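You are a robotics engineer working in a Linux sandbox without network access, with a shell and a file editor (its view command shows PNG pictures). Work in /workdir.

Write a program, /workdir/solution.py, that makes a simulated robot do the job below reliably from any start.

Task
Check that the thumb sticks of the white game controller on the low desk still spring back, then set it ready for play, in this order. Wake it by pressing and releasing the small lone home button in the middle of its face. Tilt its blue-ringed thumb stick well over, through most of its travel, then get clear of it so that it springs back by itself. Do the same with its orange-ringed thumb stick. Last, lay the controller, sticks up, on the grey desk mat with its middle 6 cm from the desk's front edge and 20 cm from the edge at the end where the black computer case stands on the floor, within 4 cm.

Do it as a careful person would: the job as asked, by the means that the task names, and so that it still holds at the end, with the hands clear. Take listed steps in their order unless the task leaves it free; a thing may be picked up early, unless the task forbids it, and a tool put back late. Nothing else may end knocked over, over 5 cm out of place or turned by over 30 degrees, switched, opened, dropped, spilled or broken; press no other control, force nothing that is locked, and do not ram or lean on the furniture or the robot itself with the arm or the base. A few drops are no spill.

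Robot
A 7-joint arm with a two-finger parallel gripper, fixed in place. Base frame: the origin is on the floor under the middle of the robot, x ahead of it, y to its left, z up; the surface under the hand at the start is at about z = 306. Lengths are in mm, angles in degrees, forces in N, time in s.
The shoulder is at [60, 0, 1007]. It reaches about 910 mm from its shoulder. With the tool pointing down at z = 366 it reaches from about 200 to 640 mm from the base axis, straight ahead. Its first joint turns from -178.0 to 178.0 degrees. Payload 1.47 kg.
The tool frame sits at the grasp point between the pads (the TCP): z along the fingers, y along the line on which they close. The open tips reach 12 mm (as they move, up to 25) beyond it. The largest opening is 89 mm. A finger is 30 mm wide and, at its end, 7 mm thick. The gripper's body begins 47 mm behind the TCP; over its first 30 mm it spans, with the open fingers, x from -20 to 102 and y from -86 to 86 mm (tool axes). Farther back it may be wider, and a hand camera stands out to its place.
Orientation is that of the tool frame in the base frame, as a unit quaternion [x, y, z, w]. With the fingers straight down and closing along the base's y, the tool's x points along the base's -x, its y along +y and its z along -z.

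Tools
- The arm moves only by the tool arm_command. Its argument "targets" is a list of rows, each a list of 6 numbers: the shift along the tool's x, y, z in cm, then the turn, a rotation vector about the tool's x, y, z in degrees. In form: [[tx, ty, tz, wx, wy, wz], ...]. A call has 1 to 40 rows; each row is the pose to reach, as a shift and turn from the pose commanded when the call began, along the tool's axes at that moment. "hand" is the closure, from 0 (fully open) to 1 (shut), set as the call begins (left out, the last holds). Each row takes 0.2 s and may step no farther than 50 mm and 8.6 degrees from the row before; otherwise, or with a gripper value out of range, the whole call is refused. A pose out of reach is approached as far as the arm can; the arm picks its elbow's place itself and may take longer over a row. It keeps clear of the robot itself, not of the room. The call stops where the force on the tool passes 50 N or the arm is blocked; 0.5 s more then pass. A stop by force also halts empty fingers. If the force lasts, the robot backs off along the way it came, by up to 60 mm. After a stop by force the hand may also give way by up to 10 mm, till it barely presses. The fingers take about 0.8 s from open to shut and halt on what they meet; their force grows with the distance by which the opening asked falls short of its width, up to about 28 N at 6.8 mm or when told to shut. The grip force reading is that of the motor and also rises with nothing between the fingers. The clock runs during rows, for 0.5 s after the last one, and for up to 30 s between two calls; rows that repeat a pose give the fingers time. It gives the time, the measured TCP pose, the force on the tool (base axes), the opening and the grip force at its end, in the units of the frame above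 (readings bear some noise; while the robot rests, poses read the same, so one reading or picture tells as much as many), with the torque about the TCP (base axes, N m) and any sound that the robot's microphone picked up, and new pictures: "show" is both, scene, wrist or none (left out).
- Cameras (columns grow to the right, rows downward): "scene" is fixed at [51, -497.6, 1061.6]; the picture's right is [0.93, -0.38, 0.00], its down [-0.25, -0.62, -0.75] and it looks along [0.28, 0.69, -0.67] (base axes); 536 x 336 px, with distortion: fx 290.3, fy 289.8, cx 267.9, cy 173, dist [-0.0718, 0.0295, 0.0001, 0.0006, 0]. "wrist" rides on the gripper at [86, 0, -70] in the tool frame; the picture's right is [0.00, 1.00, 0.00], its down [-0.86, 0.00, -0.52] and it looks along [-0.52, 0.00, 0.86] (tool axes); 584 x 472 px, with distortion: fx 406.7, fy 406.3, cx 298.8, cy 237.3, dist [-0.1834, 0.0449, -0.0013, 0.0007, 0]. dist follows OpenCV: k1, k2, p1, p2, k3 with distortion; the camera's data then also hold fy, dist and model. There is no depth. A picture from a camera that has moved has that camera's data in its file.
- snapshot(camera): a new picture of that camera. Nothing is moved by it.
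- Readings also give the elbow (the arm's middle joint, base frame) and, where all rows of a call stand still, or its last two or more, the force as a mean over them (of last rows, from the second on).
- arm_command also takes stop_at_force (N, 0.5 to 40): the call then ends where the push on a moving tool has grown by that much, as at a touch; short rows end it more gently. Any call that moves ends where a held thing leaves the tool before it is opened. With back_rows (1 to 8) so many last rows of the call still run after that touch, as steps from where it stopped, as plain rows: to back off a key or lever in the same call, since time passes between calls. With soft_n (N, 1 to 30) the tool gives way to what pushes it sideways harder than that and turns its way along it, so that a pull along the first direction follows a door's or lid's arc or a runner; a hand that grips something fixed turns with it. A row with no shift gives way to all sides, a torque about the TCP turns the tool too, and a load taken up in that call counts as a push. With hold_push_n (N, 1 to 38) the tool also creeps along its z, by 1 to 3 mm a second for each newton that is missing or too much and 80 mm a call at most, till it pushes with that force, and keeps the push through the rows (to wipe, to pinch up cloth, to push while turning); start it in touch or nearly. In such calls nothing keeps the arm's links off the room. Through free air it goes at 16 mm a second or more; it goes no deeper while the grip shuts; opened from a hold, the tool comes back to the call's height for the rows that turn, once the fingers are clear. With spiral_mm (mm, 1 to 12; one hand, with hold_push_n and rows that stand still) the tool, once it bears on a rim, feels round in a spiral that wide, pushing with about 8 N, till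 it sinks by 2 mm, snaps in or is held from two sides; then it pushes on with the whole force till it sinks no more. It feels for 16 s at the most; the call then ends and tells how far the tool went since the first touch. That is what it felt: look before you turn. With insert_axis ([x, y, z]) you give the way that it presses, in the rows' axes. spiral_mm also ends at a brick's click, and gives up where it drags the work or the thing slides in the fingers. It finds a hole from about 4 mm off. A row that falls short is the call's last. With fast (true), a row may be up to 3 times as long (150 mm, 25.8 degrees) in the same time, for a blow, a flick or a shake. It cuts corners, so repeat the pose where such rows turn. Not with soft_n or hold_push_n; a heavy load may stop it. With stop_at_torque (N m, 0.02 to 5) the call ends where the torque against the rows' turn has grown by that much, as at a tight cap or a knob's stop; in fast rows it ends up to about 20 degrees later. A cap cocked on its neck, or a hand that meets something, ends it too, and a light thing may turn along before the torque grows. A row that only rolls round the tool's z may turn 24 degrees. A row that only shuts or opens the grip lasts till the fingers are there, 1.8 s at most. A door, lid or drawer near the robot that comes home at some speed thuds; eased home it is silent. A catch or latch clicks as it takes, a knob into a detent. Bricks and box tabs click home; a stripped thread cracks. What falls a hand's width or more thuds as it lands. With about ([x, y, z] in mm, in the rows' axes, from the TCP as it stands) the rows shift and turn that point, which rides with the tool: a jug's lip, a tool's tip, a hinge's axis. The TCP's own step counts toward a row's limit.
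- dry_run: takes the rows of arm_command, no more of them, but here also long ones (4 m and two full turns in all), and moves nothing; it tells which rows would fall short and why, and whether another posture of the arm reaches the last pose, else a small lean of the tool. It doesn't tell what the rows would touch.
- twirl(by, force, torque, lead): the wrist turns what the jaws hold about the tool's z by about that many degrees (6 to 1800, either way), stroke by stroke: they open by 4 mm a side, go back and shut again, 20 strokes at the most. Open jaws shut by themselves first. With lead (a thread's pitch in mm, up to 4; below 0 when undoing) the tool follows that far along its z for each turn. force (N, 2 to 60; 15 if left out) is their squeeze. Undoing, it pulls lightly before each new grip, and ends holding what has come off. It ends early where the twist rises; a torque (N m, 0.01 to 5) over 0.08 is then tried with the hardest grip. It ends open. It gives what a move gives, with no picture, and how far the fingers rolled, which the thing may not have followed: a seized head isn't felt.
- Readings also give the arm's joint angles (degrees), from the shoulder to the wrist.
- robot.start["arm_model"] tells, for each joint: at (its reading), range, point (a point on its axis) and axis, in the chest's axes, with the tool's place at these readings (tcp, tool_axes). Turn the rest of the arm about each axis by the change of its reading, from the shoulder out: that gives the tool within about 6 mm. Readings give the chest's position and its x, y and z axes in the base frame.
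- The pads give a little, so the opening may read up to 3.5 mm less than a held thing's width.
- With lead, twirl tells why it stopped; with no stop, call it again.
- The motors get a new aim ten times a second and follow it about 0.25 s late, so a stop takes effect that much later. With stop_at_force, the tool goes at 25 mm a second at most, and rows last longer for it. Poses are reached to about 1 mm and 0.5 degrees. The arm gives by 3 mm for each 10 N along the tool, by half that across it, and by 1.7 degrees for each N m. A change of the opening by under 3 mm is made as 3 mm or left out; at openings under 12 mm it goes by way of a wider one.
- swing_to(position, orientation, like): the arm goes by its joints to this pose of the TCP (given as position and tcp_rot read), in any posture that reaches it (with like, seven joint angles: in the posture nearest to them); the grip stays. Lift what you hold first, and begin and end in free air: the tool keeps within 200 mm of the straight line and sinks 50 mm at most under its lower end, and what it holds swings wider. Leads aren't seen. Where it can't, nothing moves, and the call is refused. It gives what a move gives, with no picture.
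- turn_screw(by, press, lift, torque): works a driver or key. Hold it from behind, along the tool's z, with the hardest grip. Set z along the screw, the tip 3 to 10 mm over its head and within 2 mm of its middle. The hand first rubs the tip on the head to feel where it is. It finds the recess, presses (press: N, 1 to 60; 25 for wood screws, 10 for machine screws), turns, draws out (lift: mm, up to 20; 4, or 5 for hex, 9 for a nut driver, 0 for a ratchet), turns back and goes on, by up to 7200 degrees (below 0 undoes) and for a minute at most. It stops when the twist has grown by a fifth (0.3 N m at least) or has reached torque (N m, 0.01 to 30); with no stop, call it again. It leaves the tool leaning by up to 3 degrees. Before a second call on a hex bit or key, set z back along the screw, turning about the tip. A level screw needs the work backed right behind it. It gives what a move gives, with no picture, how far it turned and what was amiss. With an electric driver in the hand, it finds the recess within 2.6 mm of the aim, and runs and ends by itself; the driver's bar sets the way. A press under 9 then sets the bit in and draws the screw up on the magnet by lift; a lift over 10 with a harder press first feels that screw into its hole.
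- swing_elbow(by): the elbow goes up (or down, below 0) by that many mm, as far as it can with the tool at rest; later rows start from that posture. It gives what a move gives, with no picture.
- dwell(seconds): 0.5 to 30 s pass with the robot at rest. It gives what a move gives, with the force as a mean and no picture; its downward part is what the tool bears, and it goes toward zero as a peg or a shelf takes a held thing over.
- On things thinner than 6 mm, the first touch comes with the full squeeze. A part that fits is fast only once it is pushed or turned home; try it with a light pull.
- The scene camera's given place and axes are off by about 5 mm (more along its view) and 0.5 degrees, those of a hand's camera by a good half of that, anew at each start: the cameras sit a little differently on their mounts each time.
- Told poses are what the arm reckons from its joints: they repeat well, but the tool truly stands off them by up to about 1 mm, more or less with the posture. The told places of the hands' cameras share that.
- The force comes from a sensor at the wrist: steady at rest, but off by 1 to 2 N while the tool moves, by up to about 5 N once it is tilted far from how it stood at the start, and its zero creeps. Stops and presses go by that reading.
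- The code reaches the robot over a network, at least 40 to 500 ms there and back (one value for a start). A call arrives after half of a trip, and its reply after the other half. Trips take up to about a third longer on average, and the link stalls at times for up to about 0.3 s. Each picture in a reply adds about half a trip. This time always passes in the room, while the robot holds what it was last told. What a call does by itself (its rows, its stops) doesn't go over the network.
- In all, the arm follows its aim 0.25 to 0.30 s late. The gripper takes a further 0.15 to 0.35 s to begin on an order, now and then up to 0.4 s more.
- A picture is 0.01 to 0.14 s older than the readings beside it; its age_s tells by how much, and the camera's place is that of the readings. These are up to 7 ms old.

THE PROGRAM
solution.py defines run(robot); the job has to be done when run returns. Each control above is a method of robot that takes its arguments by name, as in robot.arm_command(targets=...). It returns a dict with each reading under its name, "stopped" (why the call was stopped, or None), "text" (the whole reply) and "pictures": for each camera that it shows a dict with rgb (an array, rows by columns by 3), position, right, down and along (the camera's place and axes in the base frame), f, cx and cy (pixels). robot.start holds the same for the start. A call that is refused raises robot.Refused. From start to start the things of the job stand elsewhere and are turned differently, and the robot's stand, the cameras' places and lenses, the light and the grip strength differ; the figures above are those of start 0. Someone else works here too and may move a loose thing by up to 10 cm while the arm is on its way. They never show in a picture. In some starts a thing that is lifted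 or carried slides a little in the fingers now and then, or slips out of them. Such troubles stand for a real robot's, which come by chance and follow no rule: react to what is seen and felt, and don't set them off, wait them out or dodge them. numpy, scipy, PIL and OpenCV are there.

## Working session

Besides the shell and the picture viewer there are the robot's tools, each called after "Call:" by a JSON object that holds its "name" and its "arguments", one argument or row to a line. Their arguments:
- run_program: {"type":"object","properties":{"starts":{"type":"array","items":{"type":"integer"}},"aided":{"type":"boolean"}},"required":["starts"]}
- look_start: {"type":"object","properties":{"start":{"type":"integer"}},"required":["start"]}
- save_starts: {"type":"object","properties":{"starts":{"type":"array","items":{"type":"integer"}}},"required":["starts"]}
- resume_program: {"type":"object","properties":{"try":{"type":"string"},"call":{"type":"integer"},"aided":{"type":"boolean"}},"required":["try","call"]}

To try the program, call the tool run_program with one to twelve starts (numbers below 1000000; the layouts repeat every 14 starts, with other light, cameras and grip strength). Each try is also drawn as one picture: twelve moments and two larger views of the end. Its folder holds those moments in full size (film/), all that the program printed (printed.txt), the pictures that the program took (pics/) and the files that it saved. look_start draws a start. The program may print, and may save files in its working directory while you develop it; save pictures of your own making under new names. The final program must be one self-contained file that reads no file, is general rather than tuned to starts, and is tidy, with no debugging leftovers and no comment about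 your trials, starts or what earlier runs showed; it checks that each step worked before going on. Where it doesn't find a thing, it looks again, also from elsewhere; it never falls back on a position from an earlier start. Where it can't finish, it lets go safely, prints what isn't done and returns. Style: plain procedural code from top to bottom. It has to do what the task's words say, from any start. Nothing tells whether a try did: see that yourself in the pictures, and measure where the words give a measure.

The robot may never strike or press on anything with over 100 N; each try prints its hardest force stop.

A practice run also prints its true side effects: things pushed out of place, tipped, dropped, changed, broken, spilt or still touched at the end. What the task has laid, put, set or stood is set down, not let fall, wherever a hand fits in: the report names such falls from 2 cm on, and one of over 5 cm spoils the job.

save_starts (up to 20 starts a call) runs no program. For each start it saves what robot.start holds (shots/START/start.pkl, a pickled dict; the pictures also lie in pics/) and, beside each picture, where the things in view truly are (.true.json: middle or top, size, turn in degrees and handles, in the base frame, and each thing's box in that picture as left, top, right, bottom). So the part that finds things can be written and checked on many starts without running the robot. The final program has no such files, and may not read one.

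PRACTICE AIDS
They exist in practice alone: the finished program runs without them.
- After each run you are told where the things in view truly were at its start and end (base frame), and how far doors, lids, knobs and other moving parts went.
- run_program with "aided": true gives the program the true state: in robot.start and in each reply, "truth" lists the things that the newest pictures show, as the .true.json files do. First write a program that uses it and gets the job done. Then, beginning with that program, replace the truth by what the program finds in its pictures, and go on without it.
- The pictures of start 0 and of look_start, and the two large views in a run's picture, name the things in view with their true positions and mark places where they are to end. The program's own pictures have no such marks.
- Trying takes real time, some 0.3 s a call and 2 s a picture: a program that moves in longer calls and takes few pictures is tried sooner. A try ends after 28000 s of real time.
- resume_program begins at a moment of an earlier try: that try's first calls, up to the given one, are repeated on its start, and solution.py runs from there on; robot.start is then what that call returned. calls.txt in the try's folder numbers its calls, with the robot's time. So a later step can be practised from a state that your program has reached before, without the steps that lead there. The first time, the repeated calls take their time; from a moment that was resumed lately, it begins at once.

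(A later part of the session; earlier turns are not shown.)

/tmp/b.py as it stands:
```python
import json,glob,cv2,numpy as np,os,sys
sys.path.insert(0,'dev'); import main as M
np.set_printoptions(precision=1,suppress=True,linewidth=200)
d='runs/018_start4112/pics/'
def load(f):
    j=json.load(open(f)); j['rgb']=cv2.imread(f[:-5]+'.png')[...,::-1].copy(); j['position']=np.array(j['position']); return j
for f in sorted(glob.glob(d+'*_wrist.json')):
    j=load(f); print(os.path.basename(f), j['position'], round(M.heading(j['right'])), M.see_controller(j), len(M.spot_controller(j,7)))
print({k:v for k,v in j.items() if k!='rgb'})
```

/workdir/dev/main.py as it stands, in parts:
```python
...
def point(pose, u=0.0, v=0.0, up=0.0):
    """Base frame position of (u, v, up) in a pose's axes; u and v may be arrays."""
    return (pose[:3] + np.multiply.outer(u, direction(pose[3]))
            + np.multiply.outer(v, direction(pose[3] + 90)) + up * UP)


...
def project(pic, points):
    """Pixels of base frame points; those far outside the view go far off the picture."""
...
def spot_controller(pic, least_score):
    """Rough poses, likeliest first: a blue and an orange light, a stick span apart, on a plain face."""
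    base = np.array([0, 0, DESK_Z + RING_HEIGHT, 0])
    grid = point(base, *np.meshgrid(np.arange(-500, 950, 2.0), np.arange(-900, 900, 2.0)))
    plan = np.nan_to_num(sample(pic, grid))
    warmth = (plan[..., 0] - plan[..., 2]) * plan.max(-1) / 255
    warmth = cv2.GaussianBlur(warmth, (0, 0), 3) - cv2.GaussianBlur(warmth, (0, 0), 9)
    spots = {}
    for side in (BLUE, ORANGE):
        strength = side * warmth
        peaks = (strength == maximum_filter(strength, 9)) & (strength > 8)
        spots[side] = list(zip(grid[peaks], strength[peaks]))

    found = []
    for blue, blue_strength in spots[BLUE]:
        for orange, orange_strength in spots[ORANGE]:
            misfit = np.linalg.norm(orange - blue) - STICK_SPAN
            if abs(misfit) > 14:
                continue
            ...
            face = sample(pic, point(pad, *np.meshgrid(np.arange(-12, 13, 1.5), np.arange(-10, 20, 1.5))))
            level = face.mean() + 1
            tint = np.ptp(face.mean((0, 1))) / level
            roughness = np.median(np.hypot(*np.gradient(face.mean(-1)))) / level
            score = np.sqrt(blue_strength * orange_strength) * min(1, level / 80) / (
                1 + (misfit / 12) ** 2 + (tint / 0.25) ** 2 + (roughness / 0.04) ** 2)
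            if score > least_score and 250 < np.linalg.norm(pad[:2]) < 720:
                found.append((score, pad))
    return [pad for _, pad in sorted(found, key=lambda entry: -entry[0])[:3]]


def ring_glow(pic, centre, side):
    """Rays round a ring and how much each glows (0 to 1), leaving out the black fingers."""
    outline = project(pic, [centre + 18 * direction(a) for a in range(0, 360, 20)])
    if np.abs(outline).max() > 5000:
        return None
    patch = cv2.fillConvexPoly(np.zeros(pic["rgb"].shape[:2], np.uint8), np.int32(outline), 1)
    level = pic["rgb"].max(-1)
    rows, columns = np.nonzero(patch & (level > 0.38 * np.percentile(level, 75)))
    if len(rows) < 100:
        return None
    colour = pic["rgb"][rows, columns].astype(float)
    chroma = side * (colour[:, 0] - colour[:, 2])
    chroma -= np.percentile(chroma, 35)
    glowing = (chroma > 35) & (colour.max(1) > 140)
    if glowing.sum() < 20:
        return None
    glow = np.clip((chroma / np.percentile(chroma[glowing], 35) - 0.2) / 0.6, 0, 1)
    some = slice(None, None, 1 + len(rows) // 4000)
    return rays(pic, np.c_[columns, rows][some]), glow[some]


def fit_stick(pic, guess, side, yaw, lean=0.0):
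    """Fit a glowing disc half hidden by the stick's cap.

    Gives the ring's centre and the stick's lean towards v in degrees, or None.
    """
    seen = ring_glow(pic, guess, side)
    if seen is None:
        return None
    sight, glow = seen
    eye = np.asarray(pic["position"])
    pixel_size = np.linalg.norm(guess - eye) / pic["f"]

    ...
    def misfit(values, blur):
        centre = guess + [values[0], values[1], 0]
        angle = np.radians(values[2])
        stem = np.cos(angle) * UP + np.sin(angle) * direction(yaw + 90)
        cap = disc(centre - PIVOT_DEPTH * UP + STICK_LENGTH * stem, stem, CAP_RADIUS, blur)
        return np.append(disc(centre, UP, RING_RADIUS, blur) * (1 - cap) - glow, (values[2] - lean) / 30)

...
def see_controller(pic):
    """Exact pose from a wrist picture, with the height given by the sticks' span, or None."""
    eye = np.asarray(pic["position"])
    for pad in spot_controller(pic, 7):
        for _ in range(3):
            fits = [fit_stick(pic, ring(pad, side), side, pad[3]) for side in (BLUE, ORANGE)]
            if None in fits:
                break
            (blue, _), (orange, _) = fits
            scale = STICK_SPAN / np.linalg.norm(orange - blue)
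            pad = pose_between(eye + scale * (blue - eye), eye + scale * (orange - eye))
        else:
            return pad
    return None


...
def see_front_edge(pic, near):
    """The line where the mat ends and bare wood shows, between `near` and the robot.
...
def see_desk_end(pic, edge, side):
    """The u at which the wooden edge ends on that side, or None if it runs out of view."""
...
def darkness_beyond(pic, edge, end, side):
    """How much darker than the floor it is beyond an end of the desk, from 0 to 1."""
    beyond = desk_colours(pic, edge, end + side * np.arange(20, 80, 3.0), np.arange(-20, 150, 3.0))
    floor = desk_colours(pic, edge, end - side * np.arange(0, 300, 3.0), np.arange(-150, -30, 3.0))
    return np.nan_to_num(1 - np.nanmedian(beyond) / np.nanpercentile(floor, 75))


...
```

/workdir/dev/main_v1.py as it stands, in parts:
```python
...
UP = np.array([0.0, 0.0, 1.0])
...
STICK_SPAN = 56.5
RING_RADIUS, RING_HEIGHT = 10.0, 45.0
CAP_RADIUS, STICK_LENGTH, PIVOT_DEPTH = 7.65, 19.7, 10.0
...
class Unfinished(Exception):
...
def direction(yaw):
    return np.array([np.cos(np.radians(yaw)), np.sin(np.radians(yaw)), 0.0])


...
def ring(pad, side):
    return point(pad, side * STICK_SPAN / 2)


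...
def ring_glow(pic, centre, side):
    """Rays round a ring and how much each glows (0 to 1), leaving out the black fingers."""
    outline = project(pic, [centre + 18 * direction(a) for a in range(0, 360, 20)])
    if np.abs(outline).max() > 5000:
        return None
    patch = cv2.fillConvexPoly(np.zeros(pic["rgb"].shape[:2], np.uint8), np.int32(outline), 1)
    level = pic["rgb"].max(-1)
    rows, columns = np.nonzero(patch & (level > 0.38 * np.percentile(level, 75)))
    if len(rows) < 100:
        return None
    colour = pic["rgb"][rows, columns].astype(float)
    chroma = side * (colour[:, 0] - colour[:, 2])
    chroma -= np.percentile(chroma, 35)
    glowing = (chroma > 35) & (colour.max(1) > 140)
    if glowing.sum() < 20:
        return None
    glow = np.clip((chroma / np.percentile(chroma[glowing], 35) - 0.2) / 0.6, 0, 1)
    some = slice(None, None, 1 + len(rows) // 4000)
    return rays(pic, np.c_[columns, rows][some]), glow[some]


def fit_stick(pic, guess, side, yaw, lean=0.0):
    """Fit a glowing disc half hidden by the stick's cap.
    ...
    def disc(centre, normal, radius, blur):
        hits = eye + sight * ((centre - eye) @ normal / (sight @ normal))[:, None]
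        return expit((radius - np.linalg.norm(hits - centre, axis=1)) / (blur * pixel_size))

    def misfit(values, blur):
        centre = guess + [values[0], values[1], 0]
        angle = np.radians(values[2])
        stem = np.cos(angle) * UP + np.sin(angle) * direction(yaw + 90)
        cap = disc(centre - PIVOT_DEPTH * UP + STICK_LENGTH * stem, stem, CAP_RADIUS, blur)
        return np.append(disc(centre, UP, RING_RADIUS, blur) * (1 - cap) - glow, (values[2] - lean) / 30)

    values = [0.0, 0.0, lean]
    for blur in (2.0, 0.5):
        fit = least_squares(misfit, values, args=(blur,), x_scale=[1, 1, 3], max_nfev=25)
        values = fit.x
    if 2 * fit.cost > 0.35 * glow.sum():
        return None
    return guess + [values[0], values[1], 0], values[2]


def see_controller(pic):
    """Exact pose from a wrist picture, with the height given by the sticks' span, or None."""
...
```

```bash
cd /workdir && cat > dev/mkvar.py <<'EOF'
s=open('dev/main_v1.py').read()
def rep(s,a,b):
    assert s.count(a)==1,a
    return s.replace(a,b)
def A(s):
    return rep(s,"    chroma -= np.percentile(chroma, 35)\n","    chroma -= np.percentile(chroma, 35)\n    chroma *= np.interp(colour[:, 1], [235, 250], [1, 2.5])\n")
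def B(s):
    s=rep(s,"RING_RADIUS, RING_HEIGHT = 10.0, 45.0","RING_RADIUS, WELL_RADIUS, RING_HEIGHT = 10.0, 7.0, 45.0")
    s=rep(s,"        return np.append(disc(centre, UP, RING_RADIUS, blur) * (1 - cap) - glow, (values[2] - lean) / 30)\n",
"""        well, whole = (disc(centre, UP, radius, blur) for radius in (WELL_RADIUS, RING_RADIUS))
        shown = (well + values[3] * (whole - well)) * (1 - cap)
        return np.append(shown - glow, (values[2] - lean) / 30)
""")
    s=rep(s,"values = [0.0, 0.0, lean]","values = [0.0, 0.0, lean, 1.0]")
    s=rep(s,"x_scale=[1, 1, 3]","x_scale=[1, 1, 3, 0.1]")
    return s
open('dev/main_A.py','w').write(A(s)); open('dev/main_B.py','w').write(B(s)); open('dev/main_AB.py','w').write(A(B(s)))
EOF
python3 dev/mkvar.py && cat > dev/stress.py <<'EOF'
import json,glob,cv2,numpy as np,os,sys,importlib,pickle
os.environ['OMP_NUM_THREADS']='1'
sys.path.insert(0,'dev'); import main_v1 as V
np.set_printoptions(precision=2,suppress=True,linewidth=200)
def load(f):
    j=json.load(open(f)); j['rgb']=cv2.imread(f[:-5]+'.png')[...,::-1].copy(); j['position']=np.array(j['position']); return j
def gain(j,g):
    k=dict(j); k['rgb']=np.uint8(np.clip(j['rgb']*np.array(g),0,255)); return k
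RUNS={'013_start212':196,'018_start4104':172,'010_start106':174,'013_start210':184,'013_start213':91,'016_start309':97}
if not os.path.exists('/tmp/cases.pkl'):
    cases=[]
    for r,level in RUNS.items():
        pad=None
        for f in sorted(glob.glob('runs/'+r+'/pics/*_wrist.json'))[1:]:
            j=load(f); z=j['position'][2]
            if z>485:
                p=V.see_controller(j)
                if p is not None: cases.append((f,level,'see',p)); pad=p
            elif z>440 and pad is not None:
                u=(j['position']-pad[:3])@V.direction(pad[3])
                side=-1 if u<70 else 1
                fit=V.fit_stick(j,V.ring(pad,side),side,pad[3],lean=0); 
                fit2=V.fit_stick(j,V.ring(pad,side),side,pad[3],lean=15)
                if fit2 is not None and fit2[1]>12: cases.append((f,level,'push',(pad,side,fit2)))
                elif fit is not None: cases.append((f,level,'ring',(pad,side,fit)))
    pickle.dump(cases,open('/tmp/cases.pkl','wb'))
cases=pickle.load(open('/tmp/cases.pkl','rb'))
M=importlib.import_module(sys.argv[1])
for target in eval(sys.argv[2]):
    res={k:[] for k in ('far','see','ring','push')}
    for f,level,kind,ref in cases:
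        if target and (target>150)!=(level>150): continue
        j=load(f); j=gain(j,target/level) if target else j
        if kind=='see':
            p=M.see_controller(j); far=j['position'][2]>530
            e=None if p is None else [np.linalg.norm(p[:2]-ref[:2]),abs(p[2]-ref[2]),abs(p[3]-ref[3])]
            if e and not far:
                l=M.fit_stick(j,M.ring(p,-1),-1,p[3]); e.append(abs(l[1]) if l else 99)
            res['far' if far else 'see'].append(e)
        else:
            pad,side,fit=ref; o=M.fit_stick(j,M.ring(pad,side),side,pad[3],lean=15 if kind=='push' else 0)
            res[kind].append(None if o is None else [np.linalg.norm(o[0]-fit[0]),abs(o[1]-fit[1])])
    print(sys.argv[1],target,' | '.join(f"{k} miss {sum(e is None for e in v)}/{len(v)} max {np.max([e for e in v if e] or [[0]],0)}" for k,v in res.items()),flush=True)
EOF
export OMP_NUM_THREADS=1 OPENBLAS_NUM_THREADS=1; time python3 dev/stress.py main_v1 "[215]"; (python3 dev/stress.py main_A "[0,215,240,270]" & python3 dev/stress.py main_B "[0,215,240,270]"; wait)
```

```text
main_v1 215 far miss 1/24 max [25.66 19.08  1.99] | see miss 9/32 max [0.3  1.28 0.47 2.39] | ring miss 0/28 max [0.22 1.02] | push miss 0/8 max [2.88 8.35]
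main_A 0 far miss 0/36 max [1.14 1.9  0.69] | see miss 0/48 max [0.07 0.33 0.13 2.17] | ring miss 0/42 max [0.23 1.01] | push miss 0/12 max [0.57 1.64]
main_B 0 far miss 0/36 max [0.16 0.16 0.06] | see miss 0/48 max [0.04 0.15 0.02 2.21] | ring miss 0/42 max [0.02 0.03] | push miss 0/12 max [0.04 0.02]
main_A 215 far miss 0/24 max [8.31 5.9  0.42] | see miss 0/32 max [0.05 0.29 0.11 1.99] | ring miss 0/28 max [0.12 0.56] | push miss 0/8 max [0.4 0.8]
main_B 215 far miss 0/24 max [1.9  1.87 0.48] | see miss 0/32 max [0.14 0.49 0.27 2.4 ] | ring miss 0/28 max [0.2  0.95] | push miss 0/8 max [3.63 9.58]
main_A 240 far miss 9/24 max [5.93 6.29 2.77] | see miss 20/32 max [0.08 0.17 0.14 1.75] | ring miss 4/28 max [0.2  0.96] | push miss 2/8 max [1.04 3.03]
main_B 240 far miss 0/24 max [8.53 9.65 2.5 ] | see miss 0/32 max [0.17 0.48 0.29 2.15] | ring miss 0/28 max [0.25 0.91] | push miss 0/8 max [ 4.14 10.58]
main_A 270 far miss 20/24 max [13.76  9.66  0.85] | see miss 32/32 max [0] | ring miss 8/28 max [0.17 0.88] | push miss 4/8 max [0.24 0.94]
main_B 270 far miss 3/24 max [8.95 9.83 2.33] | see miss 0/32 max [0.47 0.9  0.87 2.24] | ring miss 0/28 max [0.48 2.3 ] | push miss 1/8 max [ 5.28 13.23]
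real	0m52.579s
user	0m50.933s
sys	0m2.211s
```

```bash
cd /workdir && export OMP_NUM_THREADS=1 OPENBLAS_NUM_THREADS=1; (python3 dev/stress.py main_AB "[0,215,228,240]" & python3 dev/stress.py main_AB "[270,75,60]"; wait); python3 dev/stress.py main_B "[228,75,60]"
```

```text
main_AB 270 far miss 11/24 max [5.69 5.6  0.87] | see miss 15/32 max [0.23 0.93 0.4  2.65] | ring miss 0/28 max [0.25 1.17] | push miss 1/8 max [ 4.89 12.34]
main_AB 0 far miss 0/36 max [1.11 1.73 0.6 ] | see miss 0/48 max [0.08 0.29 0.14 2.17] | ring miss 0/42 max [0.18 0.91] | push miss 0/12 max [0.51 1.71]
main_AB 75 far miss 0/12 max [0.24 0.16 0.1 ] | see miss 2/16 max [0.05 0.09 0.05 1.24] | ring miss 0/14 max [0.02 0.05] | push miss 0/4 max [0.04 0.21]
main_AB 60 far miss 12/12 max [0] | see miss 16/16 max [0] | ring miss 14/14 max [0] | push miss 4/4 max [0]
main_AB 215 far miss 0/24 max [1.66 1.64 0.39] | see miss 0/32 max [0.08 0.5  0.11 1.98] | ring miss 0/28 max [0.11 0.54] | push miss 0/8 max [0.34 0.8 ]
main_AB 228 far miss 0/24 max [9.86 6.98 0.77] | see miss 0/32 max [0.33 0.75 0.57 2.26] | ring miss 0/28 max [0.13 0.49] | push miss 0/8 max [3.69 9.7 ]
main_AB 240 far miss 2/24 max [4.87 4.97 1.66] | see miss 0/32 max [0.12 0.51 0.19 2.01] | ring miss 0/28 max [0.22 1.04] | push miss 0/8 max [1.55 4.14]
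main_B 228 far miss 0/24 max [5.73 6.46 2.44] | see miss 0/32 max [0.1  0.31 0.16 2.12] | ring miss 0/28 max [0.23 1.13] | push miss 0/8 max [1.15 3.36]
main_B 75 far miss 0/12 max [0.24 0.16 0.1 ] | see miss 2/16 max [0.05 0.09 0.05 1.24] | ring miss 0/14 max [0.02 0.05] | push miss 0/4 max [0.04 0.21]
main_B 60 far miss 12/12 max [0] | see miss 16/16 max [0] | ring miss 14/14 max [0] | push miss 4/4 max [0]
```

```bash
cd /workdir && export OMP_NUM_THREADS=1 OPENBLAS_NUM_THREADS=1; cat > /tmp/far.py <<'EOF'
import json,glob,cv2,numpy as np,os,sys,importlib,pickle
sys.path.insert(0,'dev'); M=importlib.import_module(sys.argv[1])
np.set_printoptions(precision=1,suppress=True,linewidth=200)
def load(f):
    j=json.load(open(f)); j['rgb']=cv2.imread(f[:-5]+'.png')[...,::-1].copy(); j['position']=np.array(j['position']); return j
def gain(j,g):
    k=dict(j); k['rgb']=np.uint8(np.clip(j['rgb']*np.array(g),0,255)); return k
tiles=[]
for f,level,kind,ref in pickle.load(open('/tmp/cases.pkl','rb')):
    if kind!='see' or level<150: continue
    j=gain(load(f),float(sys.argv[2])/level)
    if j['position'][2]<530: continue
    p=M.see_controller(j)
    e=None if p is None else p-ref
    if e is None or np.abs(e).max()>1.5:
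        print(f[5:-11],j['position'],round(np.linalg.norm(j['position']-ref[:3])),e)
        c=M.project(j,[ref[:3]])[0]
        tiles.append(cv2.resize(cv2.getRectSubPix(j['rgb'],(120,120),tuple(map(float,c))),(300,300),interpolation=cv2.INTER_NEAREST)[...,::-1])
tiles=(tiles+[np.zeros((300,300,3),np.uint8)]*8)[:8]
cv2.imwrite('/tmp/m.png',np.vstack([np.hstack(tiles[:4]),np.hstack(tiles[4:])]))
EOF
python3 /tmp/far.py main_B 240
```

```text
013_start212/pics/001 [313.6 251.2 702.3] 391 [ 3.9 -0.9 -6.4 -2. ]
013_start212/pics/002 [315.7 163.9 631.8] 323 [ 1.2  0.1 -1.9 -0.6]
018_start4104/pics/001 [228.2 227.9 678.8] 416 [ 8.4 -1.2 -9.6 -2.5]
010_start106/pics/019 [561.7 -99.1 635.8] 395 [ 0.8 -3.8  3.9 -0.5]
013_start210/pics/001 [172.1 406.6 631.3] 482 [ 4.4 -4.1 -4.1 -0.2]
```

View /tmp/m.png

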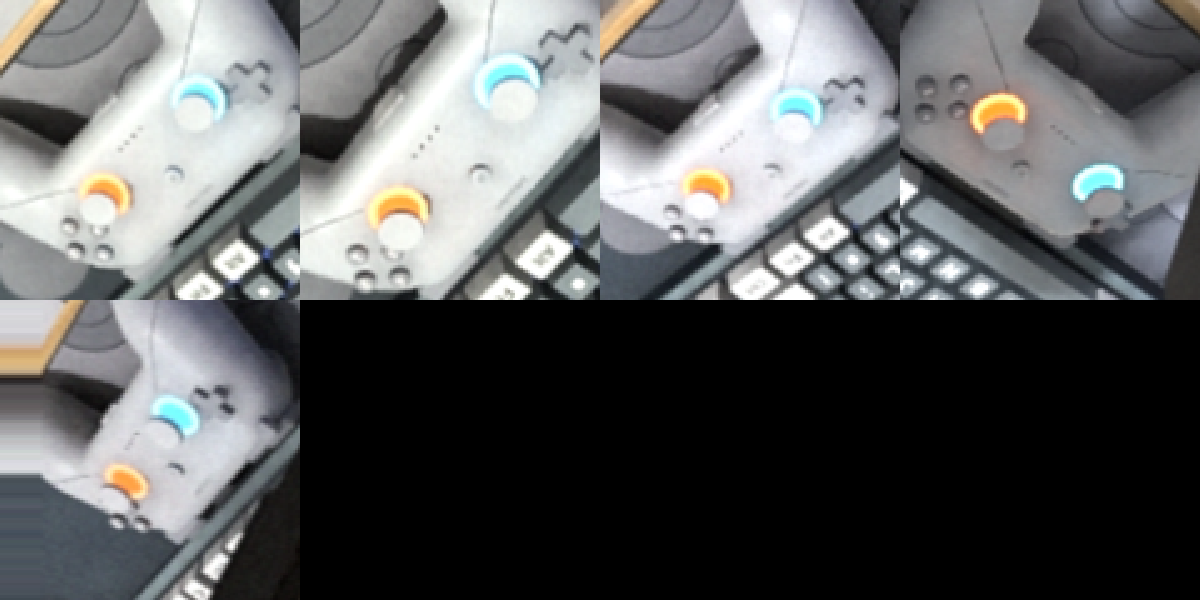

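```bash
cd /workdir && export OMP_NUM_THREADS=1 OPENBLAS_NUM_THREADS=1; python3 - <<'EOF'
s=open('dev/main_B.py').read()
def rep(a,b):
    global s
    assert s.count(a)==1,a
    s=s.replace(a,b)
rep("""    glowing = (chroma > 35) & (colour.max(1) > 140)
""","""    face = np.median(level[rows, columns])
    glowing = (chroma > 0.25 * face) & (level[rows, columns] >= face)
""")
rep('''    """Fit a glowing disc half hidden by the stick's cap.

''','''    """Fit a glowing well and its rim, which bright light washes out, half hidden by the stick's cap.

''')
rep("""        centre = guess + [values[0], values[1], 0]
        angle = np.radians(values[2])
""","""        x, y, tilt, rim_glow = values
        centre, angle = guess + [x, y, 0], np.radians(tilt)
""")
rep("(well + values[3] * (whole - well))","(well + rim_glow * (whole - well))")
rep("(values[2] - lean) / 30","(tilt - lean) / 30")
open('dev/main.py','w').write(s)
EOF
sed -n '/^def ring_glow/,/^def see_controller/p' dev/main.py; (python3 dev/stress.py main "[0,215,240]" & python3 dev/stress.py main "[270,75,60,48]"; wait); sed -i 's/import main as M/import main as M/' /tmp/b.py; python3 /tmp/b.py | head -34
```

```text
def ring_glow(pic, centre, side):
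    """Rays round a ring and how much each glows (0 to 1), leaving out the black fingers."""
    outline = project(pic, [centre + 18 * direction(a) for a in range(0, 360, 20)])
    if np.abs(outline).max() > 5000:
        return None
    patch = cv2.fillConvexPoly(np.zeros(pic["rgb"].shape[:2], np.uint8), np.int32(outline), 1)
    level = pic["rgb"].max(-1)
    rows, columns = np.nonzero(patch & (level > 0.38 * np.percentile(level, 75)))
    if len(rows) < 100:
        return None
    colour = pic["rgb"][rows, columns].astype(float)
    chroma = side * (colour[:, 0] - colour[:, 2])
    chroma -= np.percentile(chroma, 35)
    face = np.median(level[rows, columns])
    glowing = (chroma > 0.25 * face) & (level[rows, columns] >= face)
    if glowing.sum() < 20:
        return None
    glow = np.clip((chroma / np.percentile(chroma[glowing], 35) - 0.2) / 0.6, 0, 1)
    some = slice(None, None, 1 + len(rows) // 4000)
    return rays(pic, np.c_[columns, rows][some]), glow[some]


def fit_stick(pic, guess, side, yaw, lean=0.0):
    """Fit a glowing well and its rim, which bright light washes out, half hidden by the stick's cap.

    Gives the ring's centre and the stick's lean towards v in degrees, or None.
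    """
    seen = ring_glow(pic, guess, side)
    if seen is None:
        return None
    sight, glow = seen
    eye = np.asarray(pic["position"])
    pixel_size = np.linalg.norm(guess - eye) / pic["f"]

    def disc(centre, normal, radius, blur):
        hits = eye + sight * ((centre - eye) @ normal / (sight @ normal))[:, None]
        return expit((radius - np.linalg.norm(hits - centre, axis=1)) / (blur * pixel_size))

    def misfit(values, blur):
        x, y, tilt, rim_glow = values
        centre, angle = guess + [x, y, 0], np.radians(tilt)
        stem = np.cos(angle) * UP + np.sin(angle) * direction(yaw + 90)
        cap = disc(centre - PIVOT_DEPTH * UP + STICK_LENGTH * stem, stem, CAP_RADIUS, blur)
        well, whole = (disc(centre, UP, radius, blur) for radius in (WELL_RADIUS, RING_RADIUS))
        shown = (well + rim_glow * (whole - well)) * (1 - cap)
        return np.append(shown - glow, (tilt - lean) / 30)

    values = [0.0, 0.0, lean, 1.0]
    for blur in (2.0, 0.5):
        fit = least_squares(misfit, values, args=(blur,), x_scale=[1, 1, 3, 0.1], max_nfev=25)
        values = fit.x
    if 2 * fit.cost > 0.35 * glow.sum():
        return None
    return guess + [values[0], values[1], 0], values[2]


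def see_controller(pic):
main 270 far miss 0/24 max [7.89 8.63 1.31] | see miss 0/32 max [0.31 0.45 0.58 1.94] | ring miss 0/28 max [0.46 1.86] | push miss 0/8 max [0.77 1.38]
main 0 far miss 0/36 max [0.57 0.43 0.17] | see miss 0/48 max [0.13 0.77 0.16 2.2 ] | ring miss 0/42 max [0.02 0.07] | push miss 0/12 max [0.06 0.15]
main 75 far miss 0/12 max [0.62 0.48 0.13] | see miss 2/16 max [0.02 0.04 0.02 1.24] | ring miss 0/14 max [0.02 0.07] | push miss 0/4 max [0.07 0.23]
main 60 far miss 8/12 max [0.04 0.07 0.03] | see miss 16/16 max [0] | ring miss 0/14 max [0.02 0.07] | push miss 0/4 max [0.06 0.23]
main 48 far miss 12/12 max [0] | see miss 16/16 max [0] | ring miss 0/14 max [0.02 0.07] | push miss 0/4 max [0.05 0.21]
main 215 far miss 0/24 max [3.2  2.33 0.54] | see miss 0/32 max [0.11 0.54 0.17 1.82] | ring miss 0/28 max [0.16 0.87] | push miss 0/8 max [0.68 2.91]
main 240 far miss 0/24 max [3.83 3.89 0.76] | see miss 0/32 max [0.19 0.36 0.29 1.83] | ring miss 0/28 max [0.26 0.95] | push miss 0/8 max [1.92 7.61]
000_wrist.json [226.5 246.6 621.6] 90 [450.  208.  353.  -44.7] 2
001_wrist.json [226.9 246.4 631.2] 90 [450.7 207.7 352.6 -44.9] 2
002_wrist.json [287.4 190.6 631.1] 76 [449.6 207.2 353.4 -44.6] 3
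005_wrist.json [442.4 121.4 579.5] 173 [453.4 207.9 352.7 -44.7] 2
006_wrist.json [539.  215.2 553.8] -85 [452.7 211.  352.3 -45.6] 1
008_wrist.json [500.8 162.3 512.5] -135 [453.4 209.7 351.4 -44.8] 1
009_wrist.json [500.9 162.1 631.7] -135 [453.2 209.8 354.2 -44.8] 1
010_wrist.json [430.1 108.9 631.1] -137 [452.3 209.6 352.7 -44.7] 2
012_wrist.json [499.5 158.7 517. ] -136 [453.6 209.5 351.5 -44.8] 1
013_wrist.json [499.3 157.7 631.3] -136 [453.  210.1 353.7 -44.7] 1
014_wrist.json [432.2 102.8 632. ] -139 [452.5 209.8 352.1 -44.7] 3
016_wrist.json [498.7 159.4 515.9] -136 [453.5 209.7 351.6 -44.9] 1
019_wrist.json [389.   76.2 634.1] 175 [452.2 207.7 354.  -44.6] 3
020_wrist.json [527.  -65.4 633. ] 175 [454.1 204.8 355.5 -45.1] 1
022_wrist.json [ 597.4 -134.   634. ] 175 None 0
025_wrist.json [496.1 166.4 495.1] -135 [453.5 209.6 351.4 -44.9] 2
026_wrist.json [495.  166.  631.8] -135 [453.3 209.8 354.5 -44.7] 3
027_wrist.json [427.9 106.5 630.8] -138 [452.4 209.7 352.8 -45.1] 2
028_wrist.json [375.3 -82.1 631.4] -163 [451.6 206.  354.9 -45.4] 2
029_wrist.json [423.2 101.1 631.4] -138 [452.4 209.9 352.  -44.7] 1
031_wrist.json [491.9 163.7 497.4] -137 [453.7 209.7 351.6 -44.7] 2
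032_wrist.json [491.  164.4 632. ] -137 [453.4 209.7 353.7 -44.8] 3
033_wrist.json [430.9 100.8 630.9] -140 [452.6 209.4 352.1 -44.9] 1
035_wrist.json [491.  164.2 500.9] -137 [453.5 209.8 351.4 -44.8] 2
036_wrist.json [491.3 164.1 630.5] -137 [453.2 209.9 353.6 -44.9] 3
037_wrist.json [431.2 100.6 630.8] -140 [452.3 209.6 352.1 -44.8] 1
039_wrist.json [491.5 163.8 500.8] -136 [453.4 209.9 351.4 -44.7] 2
040_wrist.json [491.3 163.7 631.6] -136 [453.2 209.8 354.3 -44.8] 3
041_wrist.json [426.1 105.9 631.2] -139 [452.3 209.7 352.1 -44.6] 2
043_wrist.json [492.  165.1 498.2] -136 [453.6 209.7 351.3 -44.8] 2
044_wrist.json [490.8 165.3 631. ] -136 [453.2 210.1 353.7 -44.8] 3
045_wrist.json [431.1 101.5 631.7] -140 [452.5 209.8 352.4 -44.7] 1
{'position': array([431.1, 101.5, 631.7]), 'right': [-0.7636, -0.6458, -0.0007], 'down': [-0.5518, 0.6519, 0.5202], 'along': [-0.3354, 0.3975, -0.8541], 'f': 406.7, 'cx': 298.8, 'cy': 237.3, 'fy': 406.3, 'dist': [-0.1834, 0.0449, -0.0013, 0.0007, 0], 'model': 'radial', 'age_s': 0.023}
```

```bash
cd /workdir && export OMP_NUM_THREADS=1 OPENBLAS_NUM_THREADS=1; cat > dev/stress_desk.py <<'EOF'
import json,glob,cv2,numpy as np,os,sys,warnings
warnings.simplefilter('ignore')
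sys.path.insert(0,'dev'); import main as M
np.set_printoptions(precision=2,suppress=True,linewidth=200)
def load(f):
    j=json.load(open(f)); j['rgb']=cv2.imread(f[:-5]+'.png')[...,::-1].copy(); j['position']=np.array(j['position']); return j
def alter(j,g,blur=0,noise=0):
    k=dict(j); im=j['rgb']*np.array(g,float)
    if blur: im=cv2.GaussianBlur(im,(0,0),blur)
    k['rgb']=np.uint8(np.clip(im+np.random.default_rng(0).normal(0,noise,im.shape),0,255)); return k
ALT={'base':(1,),'x1.25':(1.25,),'x0.7':(0.7,),'warm':([1.1,1,.9],),'cold':([.9,1,1.1],),'blur+noise':(1,1.0,5)}
for r in sys.argv[1:]:
    fs=sorted(glob.glob('runs/'+r+'/pics/*_wrist.json'))
    js=[load(f) for f in fs]
    i=next(i for i,j in enumerate(js) if 485<j['position'][2]<505)
    pad=M.see_controller(js[i]); near=M.point(pad,up=-45)
    line_out=[]
    for name,a in ALT.items():
        e0=M.see_front_edge(alter(js[i-3],*a),near)
        pic=alter(js[i-1],*a); line=M.see_front_edge(pic,near)
        end=None if line is None else M.see_desk_end(pic,line,1)
        p=M.see_controller(alter(js[i],*a))
        tag=('' if e0 is not None else 'NOEDGE ')+('' if p is not None and np.abs(p-pad).max()<1.2 else 'PAD ')
        if end is None: line_out.append(f'{name}: {tag}None'); continue
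        c=M.point(line,end-200,48)[:2]
        if name=='base': c0=c
        line_out.append(f'{name}: {tag}{np.linalg.norm(c-c0):.1f}/{M.darkness_beyond(pic,line,end,1):.2f}')
    print(r,' '.join(line_out),flush=True)
EOF
(python3 dev/stress_desk.py 018_start4112 013_start212 013_start213 016_start309 010_start106 & python3 dev/stress_desk.py 018_start4104 018_start4102 014_start255 013_start210 018_start4106; wait)
```

```text
018_start4104 base: 0.0/0.57 x1.25: 0.0/0.57 x0.7: 0.0/0.58 warm: 0.1/0.58 cold: 0.1/0.58 blur+noise: 0.1/0.58
018_start4112 base: 0.0/0.55 x1.25: 0.1/0.56 x0.7: 0.0/0.56 warm: 0.1/0.56 cold: 0.1/0.57 blur+noise: 1.1/0.56
018_start4102 base: 0.0/0.60 x1.25: 0.1/0.60 x0.7: 0.1/0.61 warm: 0.1/0.61 cold: 0.1/0.61 blur+noise: 1.8/0.61
013_start212 base: 0.0/0.56 x1.25: 0.1/0.56 x0.7: 0.1/0.56 warm: 0.1/0.57 cold: 0.1/0.56 blur+noise: 0.1/0.56
013_start213 base: 0.0/0.64 x1.25: 0.1/0.64 x0.7: PAD 0.1/0.64 warm: 0.2/0.64 cold: PAD 1.2/0.64 blur+noise: 0.2/0.64
014_start255 base: 0.0/0.58 x1.25: 0.0/0.58 x0.7: 0.0/0.58 warm: 0.1/0.59 cold: 0.1/0.60 blur+noise: 1.1/0.59
016_start309 base: 0.0/0.60 x1.25: 0.0/0.60 x0.7: PAD 0.1/0.60 warm: 0.1/0.60 cold: PAD 0.1/0.62 blur+noise: 2.1/0.61
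013_start210 base: 0.0/0.57 x1.25: 0.0/0.57 x0.7: 0.0/0.58 warm: 0.1/0.58 cold: 0.1/0.58 blur+noise: 0.2/0.58
010_start106 base: 0.0/0.58 x1.25: 0.0/0.58 x0.7: 0.1/0.58 warm: 0.1/0.59 cold: 0.1/0.60 blur+noise: 0.1/0.58
018_start4106 base: 0.0/0.58 x1.25: 0.0/0.58 x0.7: 0.1/0.58 warm: 0.1/0.59 cold: 0.1/0.59 blur+noise: 0.2/0.59
```

```bash
cd /workdir && export OMP_NUM_THREADS=1 OPENBLAS_NUM_THREADS=1; python3 - <<'EOF'
s=open('dev/main.py').read()
def rep(a,b):
    global s
    assert s.count(a)==1,a
    s=s.replace(a,b)
rep("(strength > 8)","(strength > 0.6 * least_score)")
rep("spot_controller(pic, 7)","spot_controller(pic, 2)")
open('dev/main_L.py','w').write(s)
s=s.replace("[pad for _, pad in sorted(found","[(_,pad) for _, pad in sorted(found")
open('dev/main_S.py','w').write(s)
EOF
cat > /tmp/sc.py <<'EOF'
import json,glob,cv2,numpy as np,os,sys,pickle,time
sys.path.insert(0,'dev'); import main_S as S
np.set_printoptions(precision=1,suppress=True,linewidth=200)
def load(f):
    j=json.load(open(f)); j['rgb']=cv2.imread(f[:-5]+'.png')[...,::-1].copy(); j['position']=np.array(j['position']); return j
def gain(j,g):
    k=dict(j); k['rgb']=np.uint8(np.clip(j['rgb']*np.array(g),0,255)); return k
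cases=[c for c in pickle.load(open('/tmp/cases.pkl','rb')) if c[2]=='see' and c[1]<150]
for g in (1,0.7,[.9,1,1.1]):
    T=[];F=[];t=time.time()
    for f,level,kind,ref in cases:
        c=S.spot_controller(gain(load(f),g),2)
        T.append(max([s for s,p in c if np.linalg.norm(p[:2]-ref[:2])<20] or [0])); F.append(max([s for s,p in c if np.linalg.norm(p[:2]-ref[:2])>=20] or [0]))
    print(g,'true',np.array(T),'\n   false',np.array(F),(time.time()-t)/len(cases))
EOF
python3 /tmp/sc.py
```

```text
1 true [19.7 24.1 15.  13.3 14.  18.8 18.3 11.8 11.7 14.3 11.9 11.8 11.2 16.1 21.5 19.4 16.5 18.5 11.2 20.3 27.2 12.2 15.7 15.3 15.3 16.3 15.  15.1] 
   false [2.4 2.5 2.4 2.3 2.5 2.5 0.  3.  3.1 3.4 2.7 3.  2.8 3.8 3.9 3.1 3.5 5.3 2.5 4.1 3.3 3.  3.6 3.6 3.5 4.2 3.6 3.9] 0.175554164818355
0.7 true [ 9.  11.8  6.8  5.4  6.   8.4  6.2  4.6  4.6  6.4  4.7  4.7  4.4  7.8 10.5  9.4  8.1  8.7  5.1  9.9  9.2  5.   7.   7.3  7.   8.   7.2  7.3] 
   false [0.  0.  0.  0.  0.  0.  0.  0.  0.  0.  0.  0.  0.  0.  0.  0.  0.  2.6 0.  0.  0.  0.  0.  0.  0.  0.  0.  0. ] 0.14269530773162842
[0.9, 1, 1.1] true [10.8 13.5  8.4  8.   8.2 10.5 13.2  6.8  6.7  8.4  6.9  6.9  6.4  8.6 11.1 10.1  8.4 10.1  5.9 10.3 16.9  6.   7.6  7.6  7.7  8.3  7.7  7.7] 
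   false [3.7 3.7 3.8 4.7 2.6 4.1 2.1 0.  0.  3.  0.  2.7 2.1 2.9 4.3 4.1 3.8 5.5 2.1 4.7 4.  2.2 2.8 2.8 2.7 2.9 2.7 3.2] 0.21706869772502355
```

```bash
cd /workdir && export OMP_NUM_THREADS=1 OPENBLAS_NUM_THREADS=1; cat > /tmp/fp.py <<'EOF'
import json,glob,cv2,numpy as np,os,sys,pickle,time,importlib
sys.path.insert(0,'dev'); M=importlib.import_module(sys.argv[1])
np.set_printoptions(precision=1,suppress=True,linewidth=200)
def load(f):
    j=json.load(open(f)); j['rgb']=cv2.imread(f[:-5]+'.png')[...,::-1].copy(); j['position']=np.array(j['position']); return j
fs=sorted(glob.glob('shots/*/pics/000_wrist.json'))+[f for f in sorted(glob.glob('runs/01[03468]_start*/pics/*_wrist.json')) if json.load(open(f))['position'][2]>600]
fs=fs[int(sys.argv[2])::2]
known=np.array([[453,138.5],[453,209],[488,174]])
n=ok=0
for f in fs:
    j=load(f); p=M.see_controller(j); n+=1
    if p is None: continue
    if np.linalg.norm(known-p[:2],axis=1).min()<25 and abs(p[3]+45)<8: ok+=1
    else: print('FALSE',f,p,flush=True)
print(n,ok)
EOF
time (python3 /tmp/fp.py main_L 0 & python3 /tmp/fp.py main_L 1; wait)
```

```text
183 114
183 162
real	1m17.375s
user	2m23.539s
sys	0m4.537s
```

```bash
cd /workdir && export OMP_NUM_THREADS=1 OPENBLAS_NUM_THREADS=1; sed 's/spot_controller(pic, 2)/spot_controller(pic, 3)/' dev/main_L.py > dev/main.py && diff dev/main_v1.py dev/main.py; awk 'length>112' dev/main.py | wc -l; (python3 dev/stress.py main "[0,240]" & python3 dev/stress.py main "[75,60,215]"; wait)
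```

```text
21c21
< RING_RADIUS, RING_HEIGHT = 10.0, 45.0
---
> RING_RADIUS, WELL_RADIUS, RING_HEIGHT = 10.0, 7.0, 45.0
132c132
<         peaks = (strength == maximum_filter(strength, 9)) & (strength > 8)
---
>         peaks = (strength == maximum_filter(strength, 9)) & (strength > 0.6 * least_score)
166c166,167
<     glowing = (chroma > 35) & (colour.max(1) > 140)
---
>     face = np.median(level[rows, columns])
>     glowing = (chroma > 0.25 * face) & (level[rows, columns] >= face)
175c176
<     """Fit a glowing disc half hidden by the stick's cap.
---
>     """Fit a glowing well and its rim, which bright light washes out, half hidden by the stick's cap.
191,192c192,193
<         centre = guess + [values[0], values[1], 0]
<         angle = np.radians(values[2])
---
>         x, y, tilt, rim_glow = values
>         centre, angle = guess + [x, y, 0], np.radians(tilt)
195c196,198
<         return np.append(disc(centre, UP, RING_RADIUS, blur) * (1 - cap) - glow, (values[2] - lean) / 30)
---
>         well, whole = (disc(centre, UP, radius, blur) for radius in (WELL_RADIUS, RING_RADIUS))
>         shown = (well + rim_glow * (whole - well)) * (1 - cap)
>         return np.append(shown - glow, (tilt - lean) / 30)
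197c200
<     values = [0.0, 0.0, lean]
---
>     values = [0.0, 0.0, lean, 1.0]
199c202
<         fit = least_squares(misfit, values, args=(blur,), x_scale=[1, 1, 3], max_nfev=25)
---
>         fit = least_squares(misfit, values, args=(blur,), x_scale=[1, 1, 3, 0.1], max_nfev=25)
209c212
<     for pad in spot_controller(pic, 7):
---
>     for pad in spot_controller(pic, 3):
0
main 75 far miss 0/12 max [0.62 0.48 0.13] | see miss 0/16 max [0.02 0.04 0.02 1.24] | ring miss 0/14 max [0.02 0.07] | push miss 0/4 max [0.07 0.23]
main 60 far miss 0/12 max [0.68 0.47 0.11] | see miss 0/16 max [0.02 0.03 0.02 1.25] | ring miss 0/14 max [0.02 0.07] | push miss 0/4 max [0.06 0.23]
main 0 far miss 0/36 max [0.57 0.43 0.17] | see miss 0/48 max [0.13 0.77 0.16 2.2 ] | ring miss 0/42 max [0.02 0.07] | push miss 0/12 max [0.06 0.15]
main 215 far miss 0/24 max [3.2  2.33 0.54] | see miss 0/32 max [0.11 0.54 0.17 1.82] | ring miss 0/28 max [0.16 0.87] | push miss 0/8 max [0.68 2.91]
main 240 far miss 0/24 max [3.83 3.89 0.76] | see miss 0/32 max [0.19 0.36 0.29 1.83] | ring miss 0/28 max [0.26 0.95] | push miss 0/8 max [1.92 7.61]
```

Call:
{"name": "save_starts", "arguments": {
  "starts": [5020,5021,5022,5023,5024,5025,5026,5027,5028,5029,5030,5031,5032,5033,5034,5035,5036,5037,5038,5039]
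}}

```text
shots/5020: start.pkl, pics/000_scene.true.json, pics/000_wrist.true.json
shots/5021: start.pkl, pics/000_scene.true.json, pics/000_wrist.true.json
shots/5022: start.pkl, pics/000_scene.true.json, pics/000_wrist.true.json
shots/5023: start.pkl, pics/000_scene.true.json, pics/000_wrist.true.json
shots/5024: start.pkl, pics/000_scene.true.json, pics/000_wrist.true.json
shots/5025: start.pkl, pics/000_scene.true.json, pics/000_wrist.true.json
shots/5026: start.pkl, pics/000_scene.true.json, pics/000_wrist.true.json
shots/5027: start.pkl, pics/000_scene.true.json, pics/000_wrist.true.json
shots/5028: start.pkl, pics/000_scene.true.json, pics/000_wrist.true.json
shots/5029: start.pkl, pics/000_scene.true.json, pics/000_wrist.true.json
shots/5030: start.pkl, pics/000_scene.true.json, pics/000_wrist.true.json
shots/5031: start.pkl, pics/000_scene.true.json, pics/000_wrist.true.json
shots/5032: start.pkl, pics/000_scene.true.json, pics/000_wrist.true.json
shots/5033: start.pkl, pics/000_scene.true.json, pics/000_wrist.true.json
shots/5034: start.pkl, pics/000_scene.true.json, pics/000_wrist.true.json
shots/5035: start.pkl, pics/000_scene.true.json, pics/000_wrist.true.json
shots/5036: start.pkl, pics/000_scene.true.json, pics/000_wrist.true.json
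shots/5037: start.pkl, pics/000_scene.true.json, pics/000_wrist.true.json
shots/5038: start.pkl, pics/000_scene.true.json, pics/000_wrist.true.json
shots/5039: start.pkl, pics/000_scene.true.json, pics/000_wrist.true.json
```

Call:
{"name": "save_starts", "arguments": {
  "starts": [5040,5041,5042,5043,5044,5045,5046,5047,5048,5049,5050,5051,5052,5053,5054,5055,5056,5057,5058,5059]
}}

```text
shots/5040: start.pkl, pics/000_scene.true.json, pics/000_wrist.true.json
shots/5041: start.pkl, pics/000_scene.true.json, pics/000_wrist.true.json
shots/5042: start.pkl, pics/000_scene.true.json, pics/000_wrist.true.json
shots/5043: start.pkl, pics/000_scene.true.json, pics/000_wrist.true.json
shots/5044: start.pkl, pics/000_scene.true.json, pics/000_wrist.true.json
shots/5045: start.pkl, pics/000_scene.true.json, pics/000_wrist.true.json
shots/5046: start.pkl, pics/000_scene.true.json, pics/000_wrist.true.json
shots/5047: start.pkl, pics/000_scene.true.json, pics/000_wrist.true.json
shots/5048: start.pkl, pics/000_scene.true.json, pics/000_wrist.true.json
shots/5049: start.pkl, pics/000_scene.true.json, pics/000_wrist.true.json
shots/5050: start.pkl, pics/000_scene.true.json, pics/000_wrist.true.json
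shots/5051: start.pkl, pics/000_scene.true.json, pics/000_wrist.true.json
shots/5052: start.pkl, pics/000_scene.true.json, pics/000_wrist.true.json
shots/5053: start.pkl, pics/000_scene.true.json, pics/000_wrist.true.json
shots/5054: start.pkl, pics/000_scene.true.json, pics/000_wrist.true.json
shots/5055: start.pkl, pics/000_scene.true.json, pics/000_wrist.true.json
shots/5056: start.pkl, pics/000_scene.true.json, pics/000_wrist.true.json
shots/5057: start.pkl, pics/000_scene.true.json, pics/000_wrist.true.json
shots/5058: start.pkl, pics/000_scene.true.json, pics/000_wrist.true.json
shots/5059: start.pkl, pics/000_scene.true.json, pics/000_wrist.true.json
```

Call:
{"name": "save_starts", "arguments": {
  "starts": [5060,5061,5062,5063,5064,5065,5066,5067,5068,5069,5070,5071,5072,5073,5074,5075,5076,5077,5078,5079]
}}

```text
shots/5060: start.pkl, pics/000_scene.true.json, pics/000_wrist.true.json
shots/5061: start.pkl, pics/000_scene.true.json, pics/000_wrist.true.json
shots/5062: start.pkl, pics/000_scene.true.json, pics/000_wrist.true.json
shots/5063: start.pkl, pics/000_scene.true.json, pics/000_wrist.true.json
shots/5064: start.pkl, pics/000_scene.true.json, pics/000_wrist.true.json
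shots/5065: start.pkl, pics/000_scene.true.json, pics/000_wrist.true.json
shots/5066: start.pkl, pics/000_scene.true.json, pics/000_wrist.true.json
shots/5067: start.pkl, pics/000_scene.true.json, pics/000_wrist.true.json
shots/5068: start.pkl, pics/000_scene.true.json, pics/000_wrist.true.json
shots/5069: start.pkl, pics/000_scene.true.json, pics/000_wrist.true.json
shots/5070: start.pkl, pics/000_scene.true.json, pics/000_wrist.true.json
shots/5071: start.pkl, pics/000_scene.true.json, pics/000_wrist.true.json
shots/5072: start.pkl, pics/000_scene.true.json, pics/000_wrist.true.json
shots/5073: start.pkl, pics/000_scene.true.json, pics/000_wrist.true.json
shots/5074: start.pkl, pics/000_scene.true.json, pics/000_wrist.true.json
shots/5075: start.pkl, pics/000_scene.true.json, pics/000_wrist.true.json
shots/5076: start.pkl, pics/000_scene.true.json, pics/000_wrist.true.json
shots/5077: start.pkl, pics/000_scene.true.json, pics/000_wrist.true.json
shots/5078: start.pkl, pics/000_scene.true.json, pics/000_wrist.true.json
shots/5079: start.pkl, pics/000_scene.true.json, pics/000_wrist.true.json
```

```bash
cd /workdir && cat > /tmp/ex.py <<'EOF'
import glob,cv2,numpy as np,json
R=[]
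for d in glob.glob('shots/*/pics')+glob.glob('runs/01[03468]_start*/pics'):
    im=cv2.imread(d+'/000_wrist.png')[...,::-1].astype(float); g=im.mean(-1)
    lap=np.abs(cv2.Laplacian(g,cv2.CV_64F)); m=np.median(im.reshape(-1,3),0)
    gr=np.hypot(*np.gradient(g)); gb=np.hypot(*np.gradient(cv2.GaussianBlur(g,(0,0),1.5)))
    R.append((d.split('/')[1].replace('_start',':'),g.mean(),(m[0]-m[2])/m.mean(),np.median(lap),np.percentile(gr,99)/np.percentile(gb,99)))
for i,n in ((1,'mean'),(2,'warm'),(3,'noise'),(4,'sharp')):
    S=sorted(R,key=lambda r:r[i]); print(n,[(r[0],round(r[i],2)) for r in S[:6]],'...',[(r[0],round(r[i],2)) for r in S[-6:]])
print(len(R))
EOF
python3 /tmp/ex.py | sed 's/np.float64//g'
```

```text
mean [('10', (52.02)), ('0', (60.86)), ('016:309', (61.27)), ('013:213', (62.41)), ('29', (63.23)), ('5054', (63.45))] ... [('5031', (112.01)), ('4112', (118.33)), ('018:4112', (118.33)), ('5022', (121.88)), ('5067', (122.47)), ('018:4107', (123.66))]
warm [('5054', (-0.72)), ('0', (-0.62)), ('5049', (-0.51)), ('5057', (-0.5)), ('42', (-0.5)), ('5060', (-0.47))] ... [('5068', (0.14)), ('5', (0.14)), ('5031', (0.15)), ('016:307', (0.18)), ('26', (0.2)), ('5034', (0.26))]
noise [('36', (1.67)), ('5031', (1.67)), ('5033', (1.67)), ('5023', (2.0)), ('17', (2.0)), ('30', (2.0))] ... [('19', (6.33)), ('5078', (6.33)), ('5025', (6.33)), ('5005', (6.67)), ('5054', (6.67)), ('8', (7.33))]
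sharp [('3', (1.57)), ('24', (1.62)), ('5053', (1.64)), ('52', (1.65)), ('5060', (1.66)), ('5004', (1.67))] ... [('014:251', (2.66)), ('7', (2.68)), ('5074', (2.69)), ('5026', (2.7)), ('018:4108', (2.74)), ('2', (2.75))]
180
```

```bash
cd /workdir && cp dev/main.py solution.py && python3 -m py_compile solution.py
```

```text
(no output)
```

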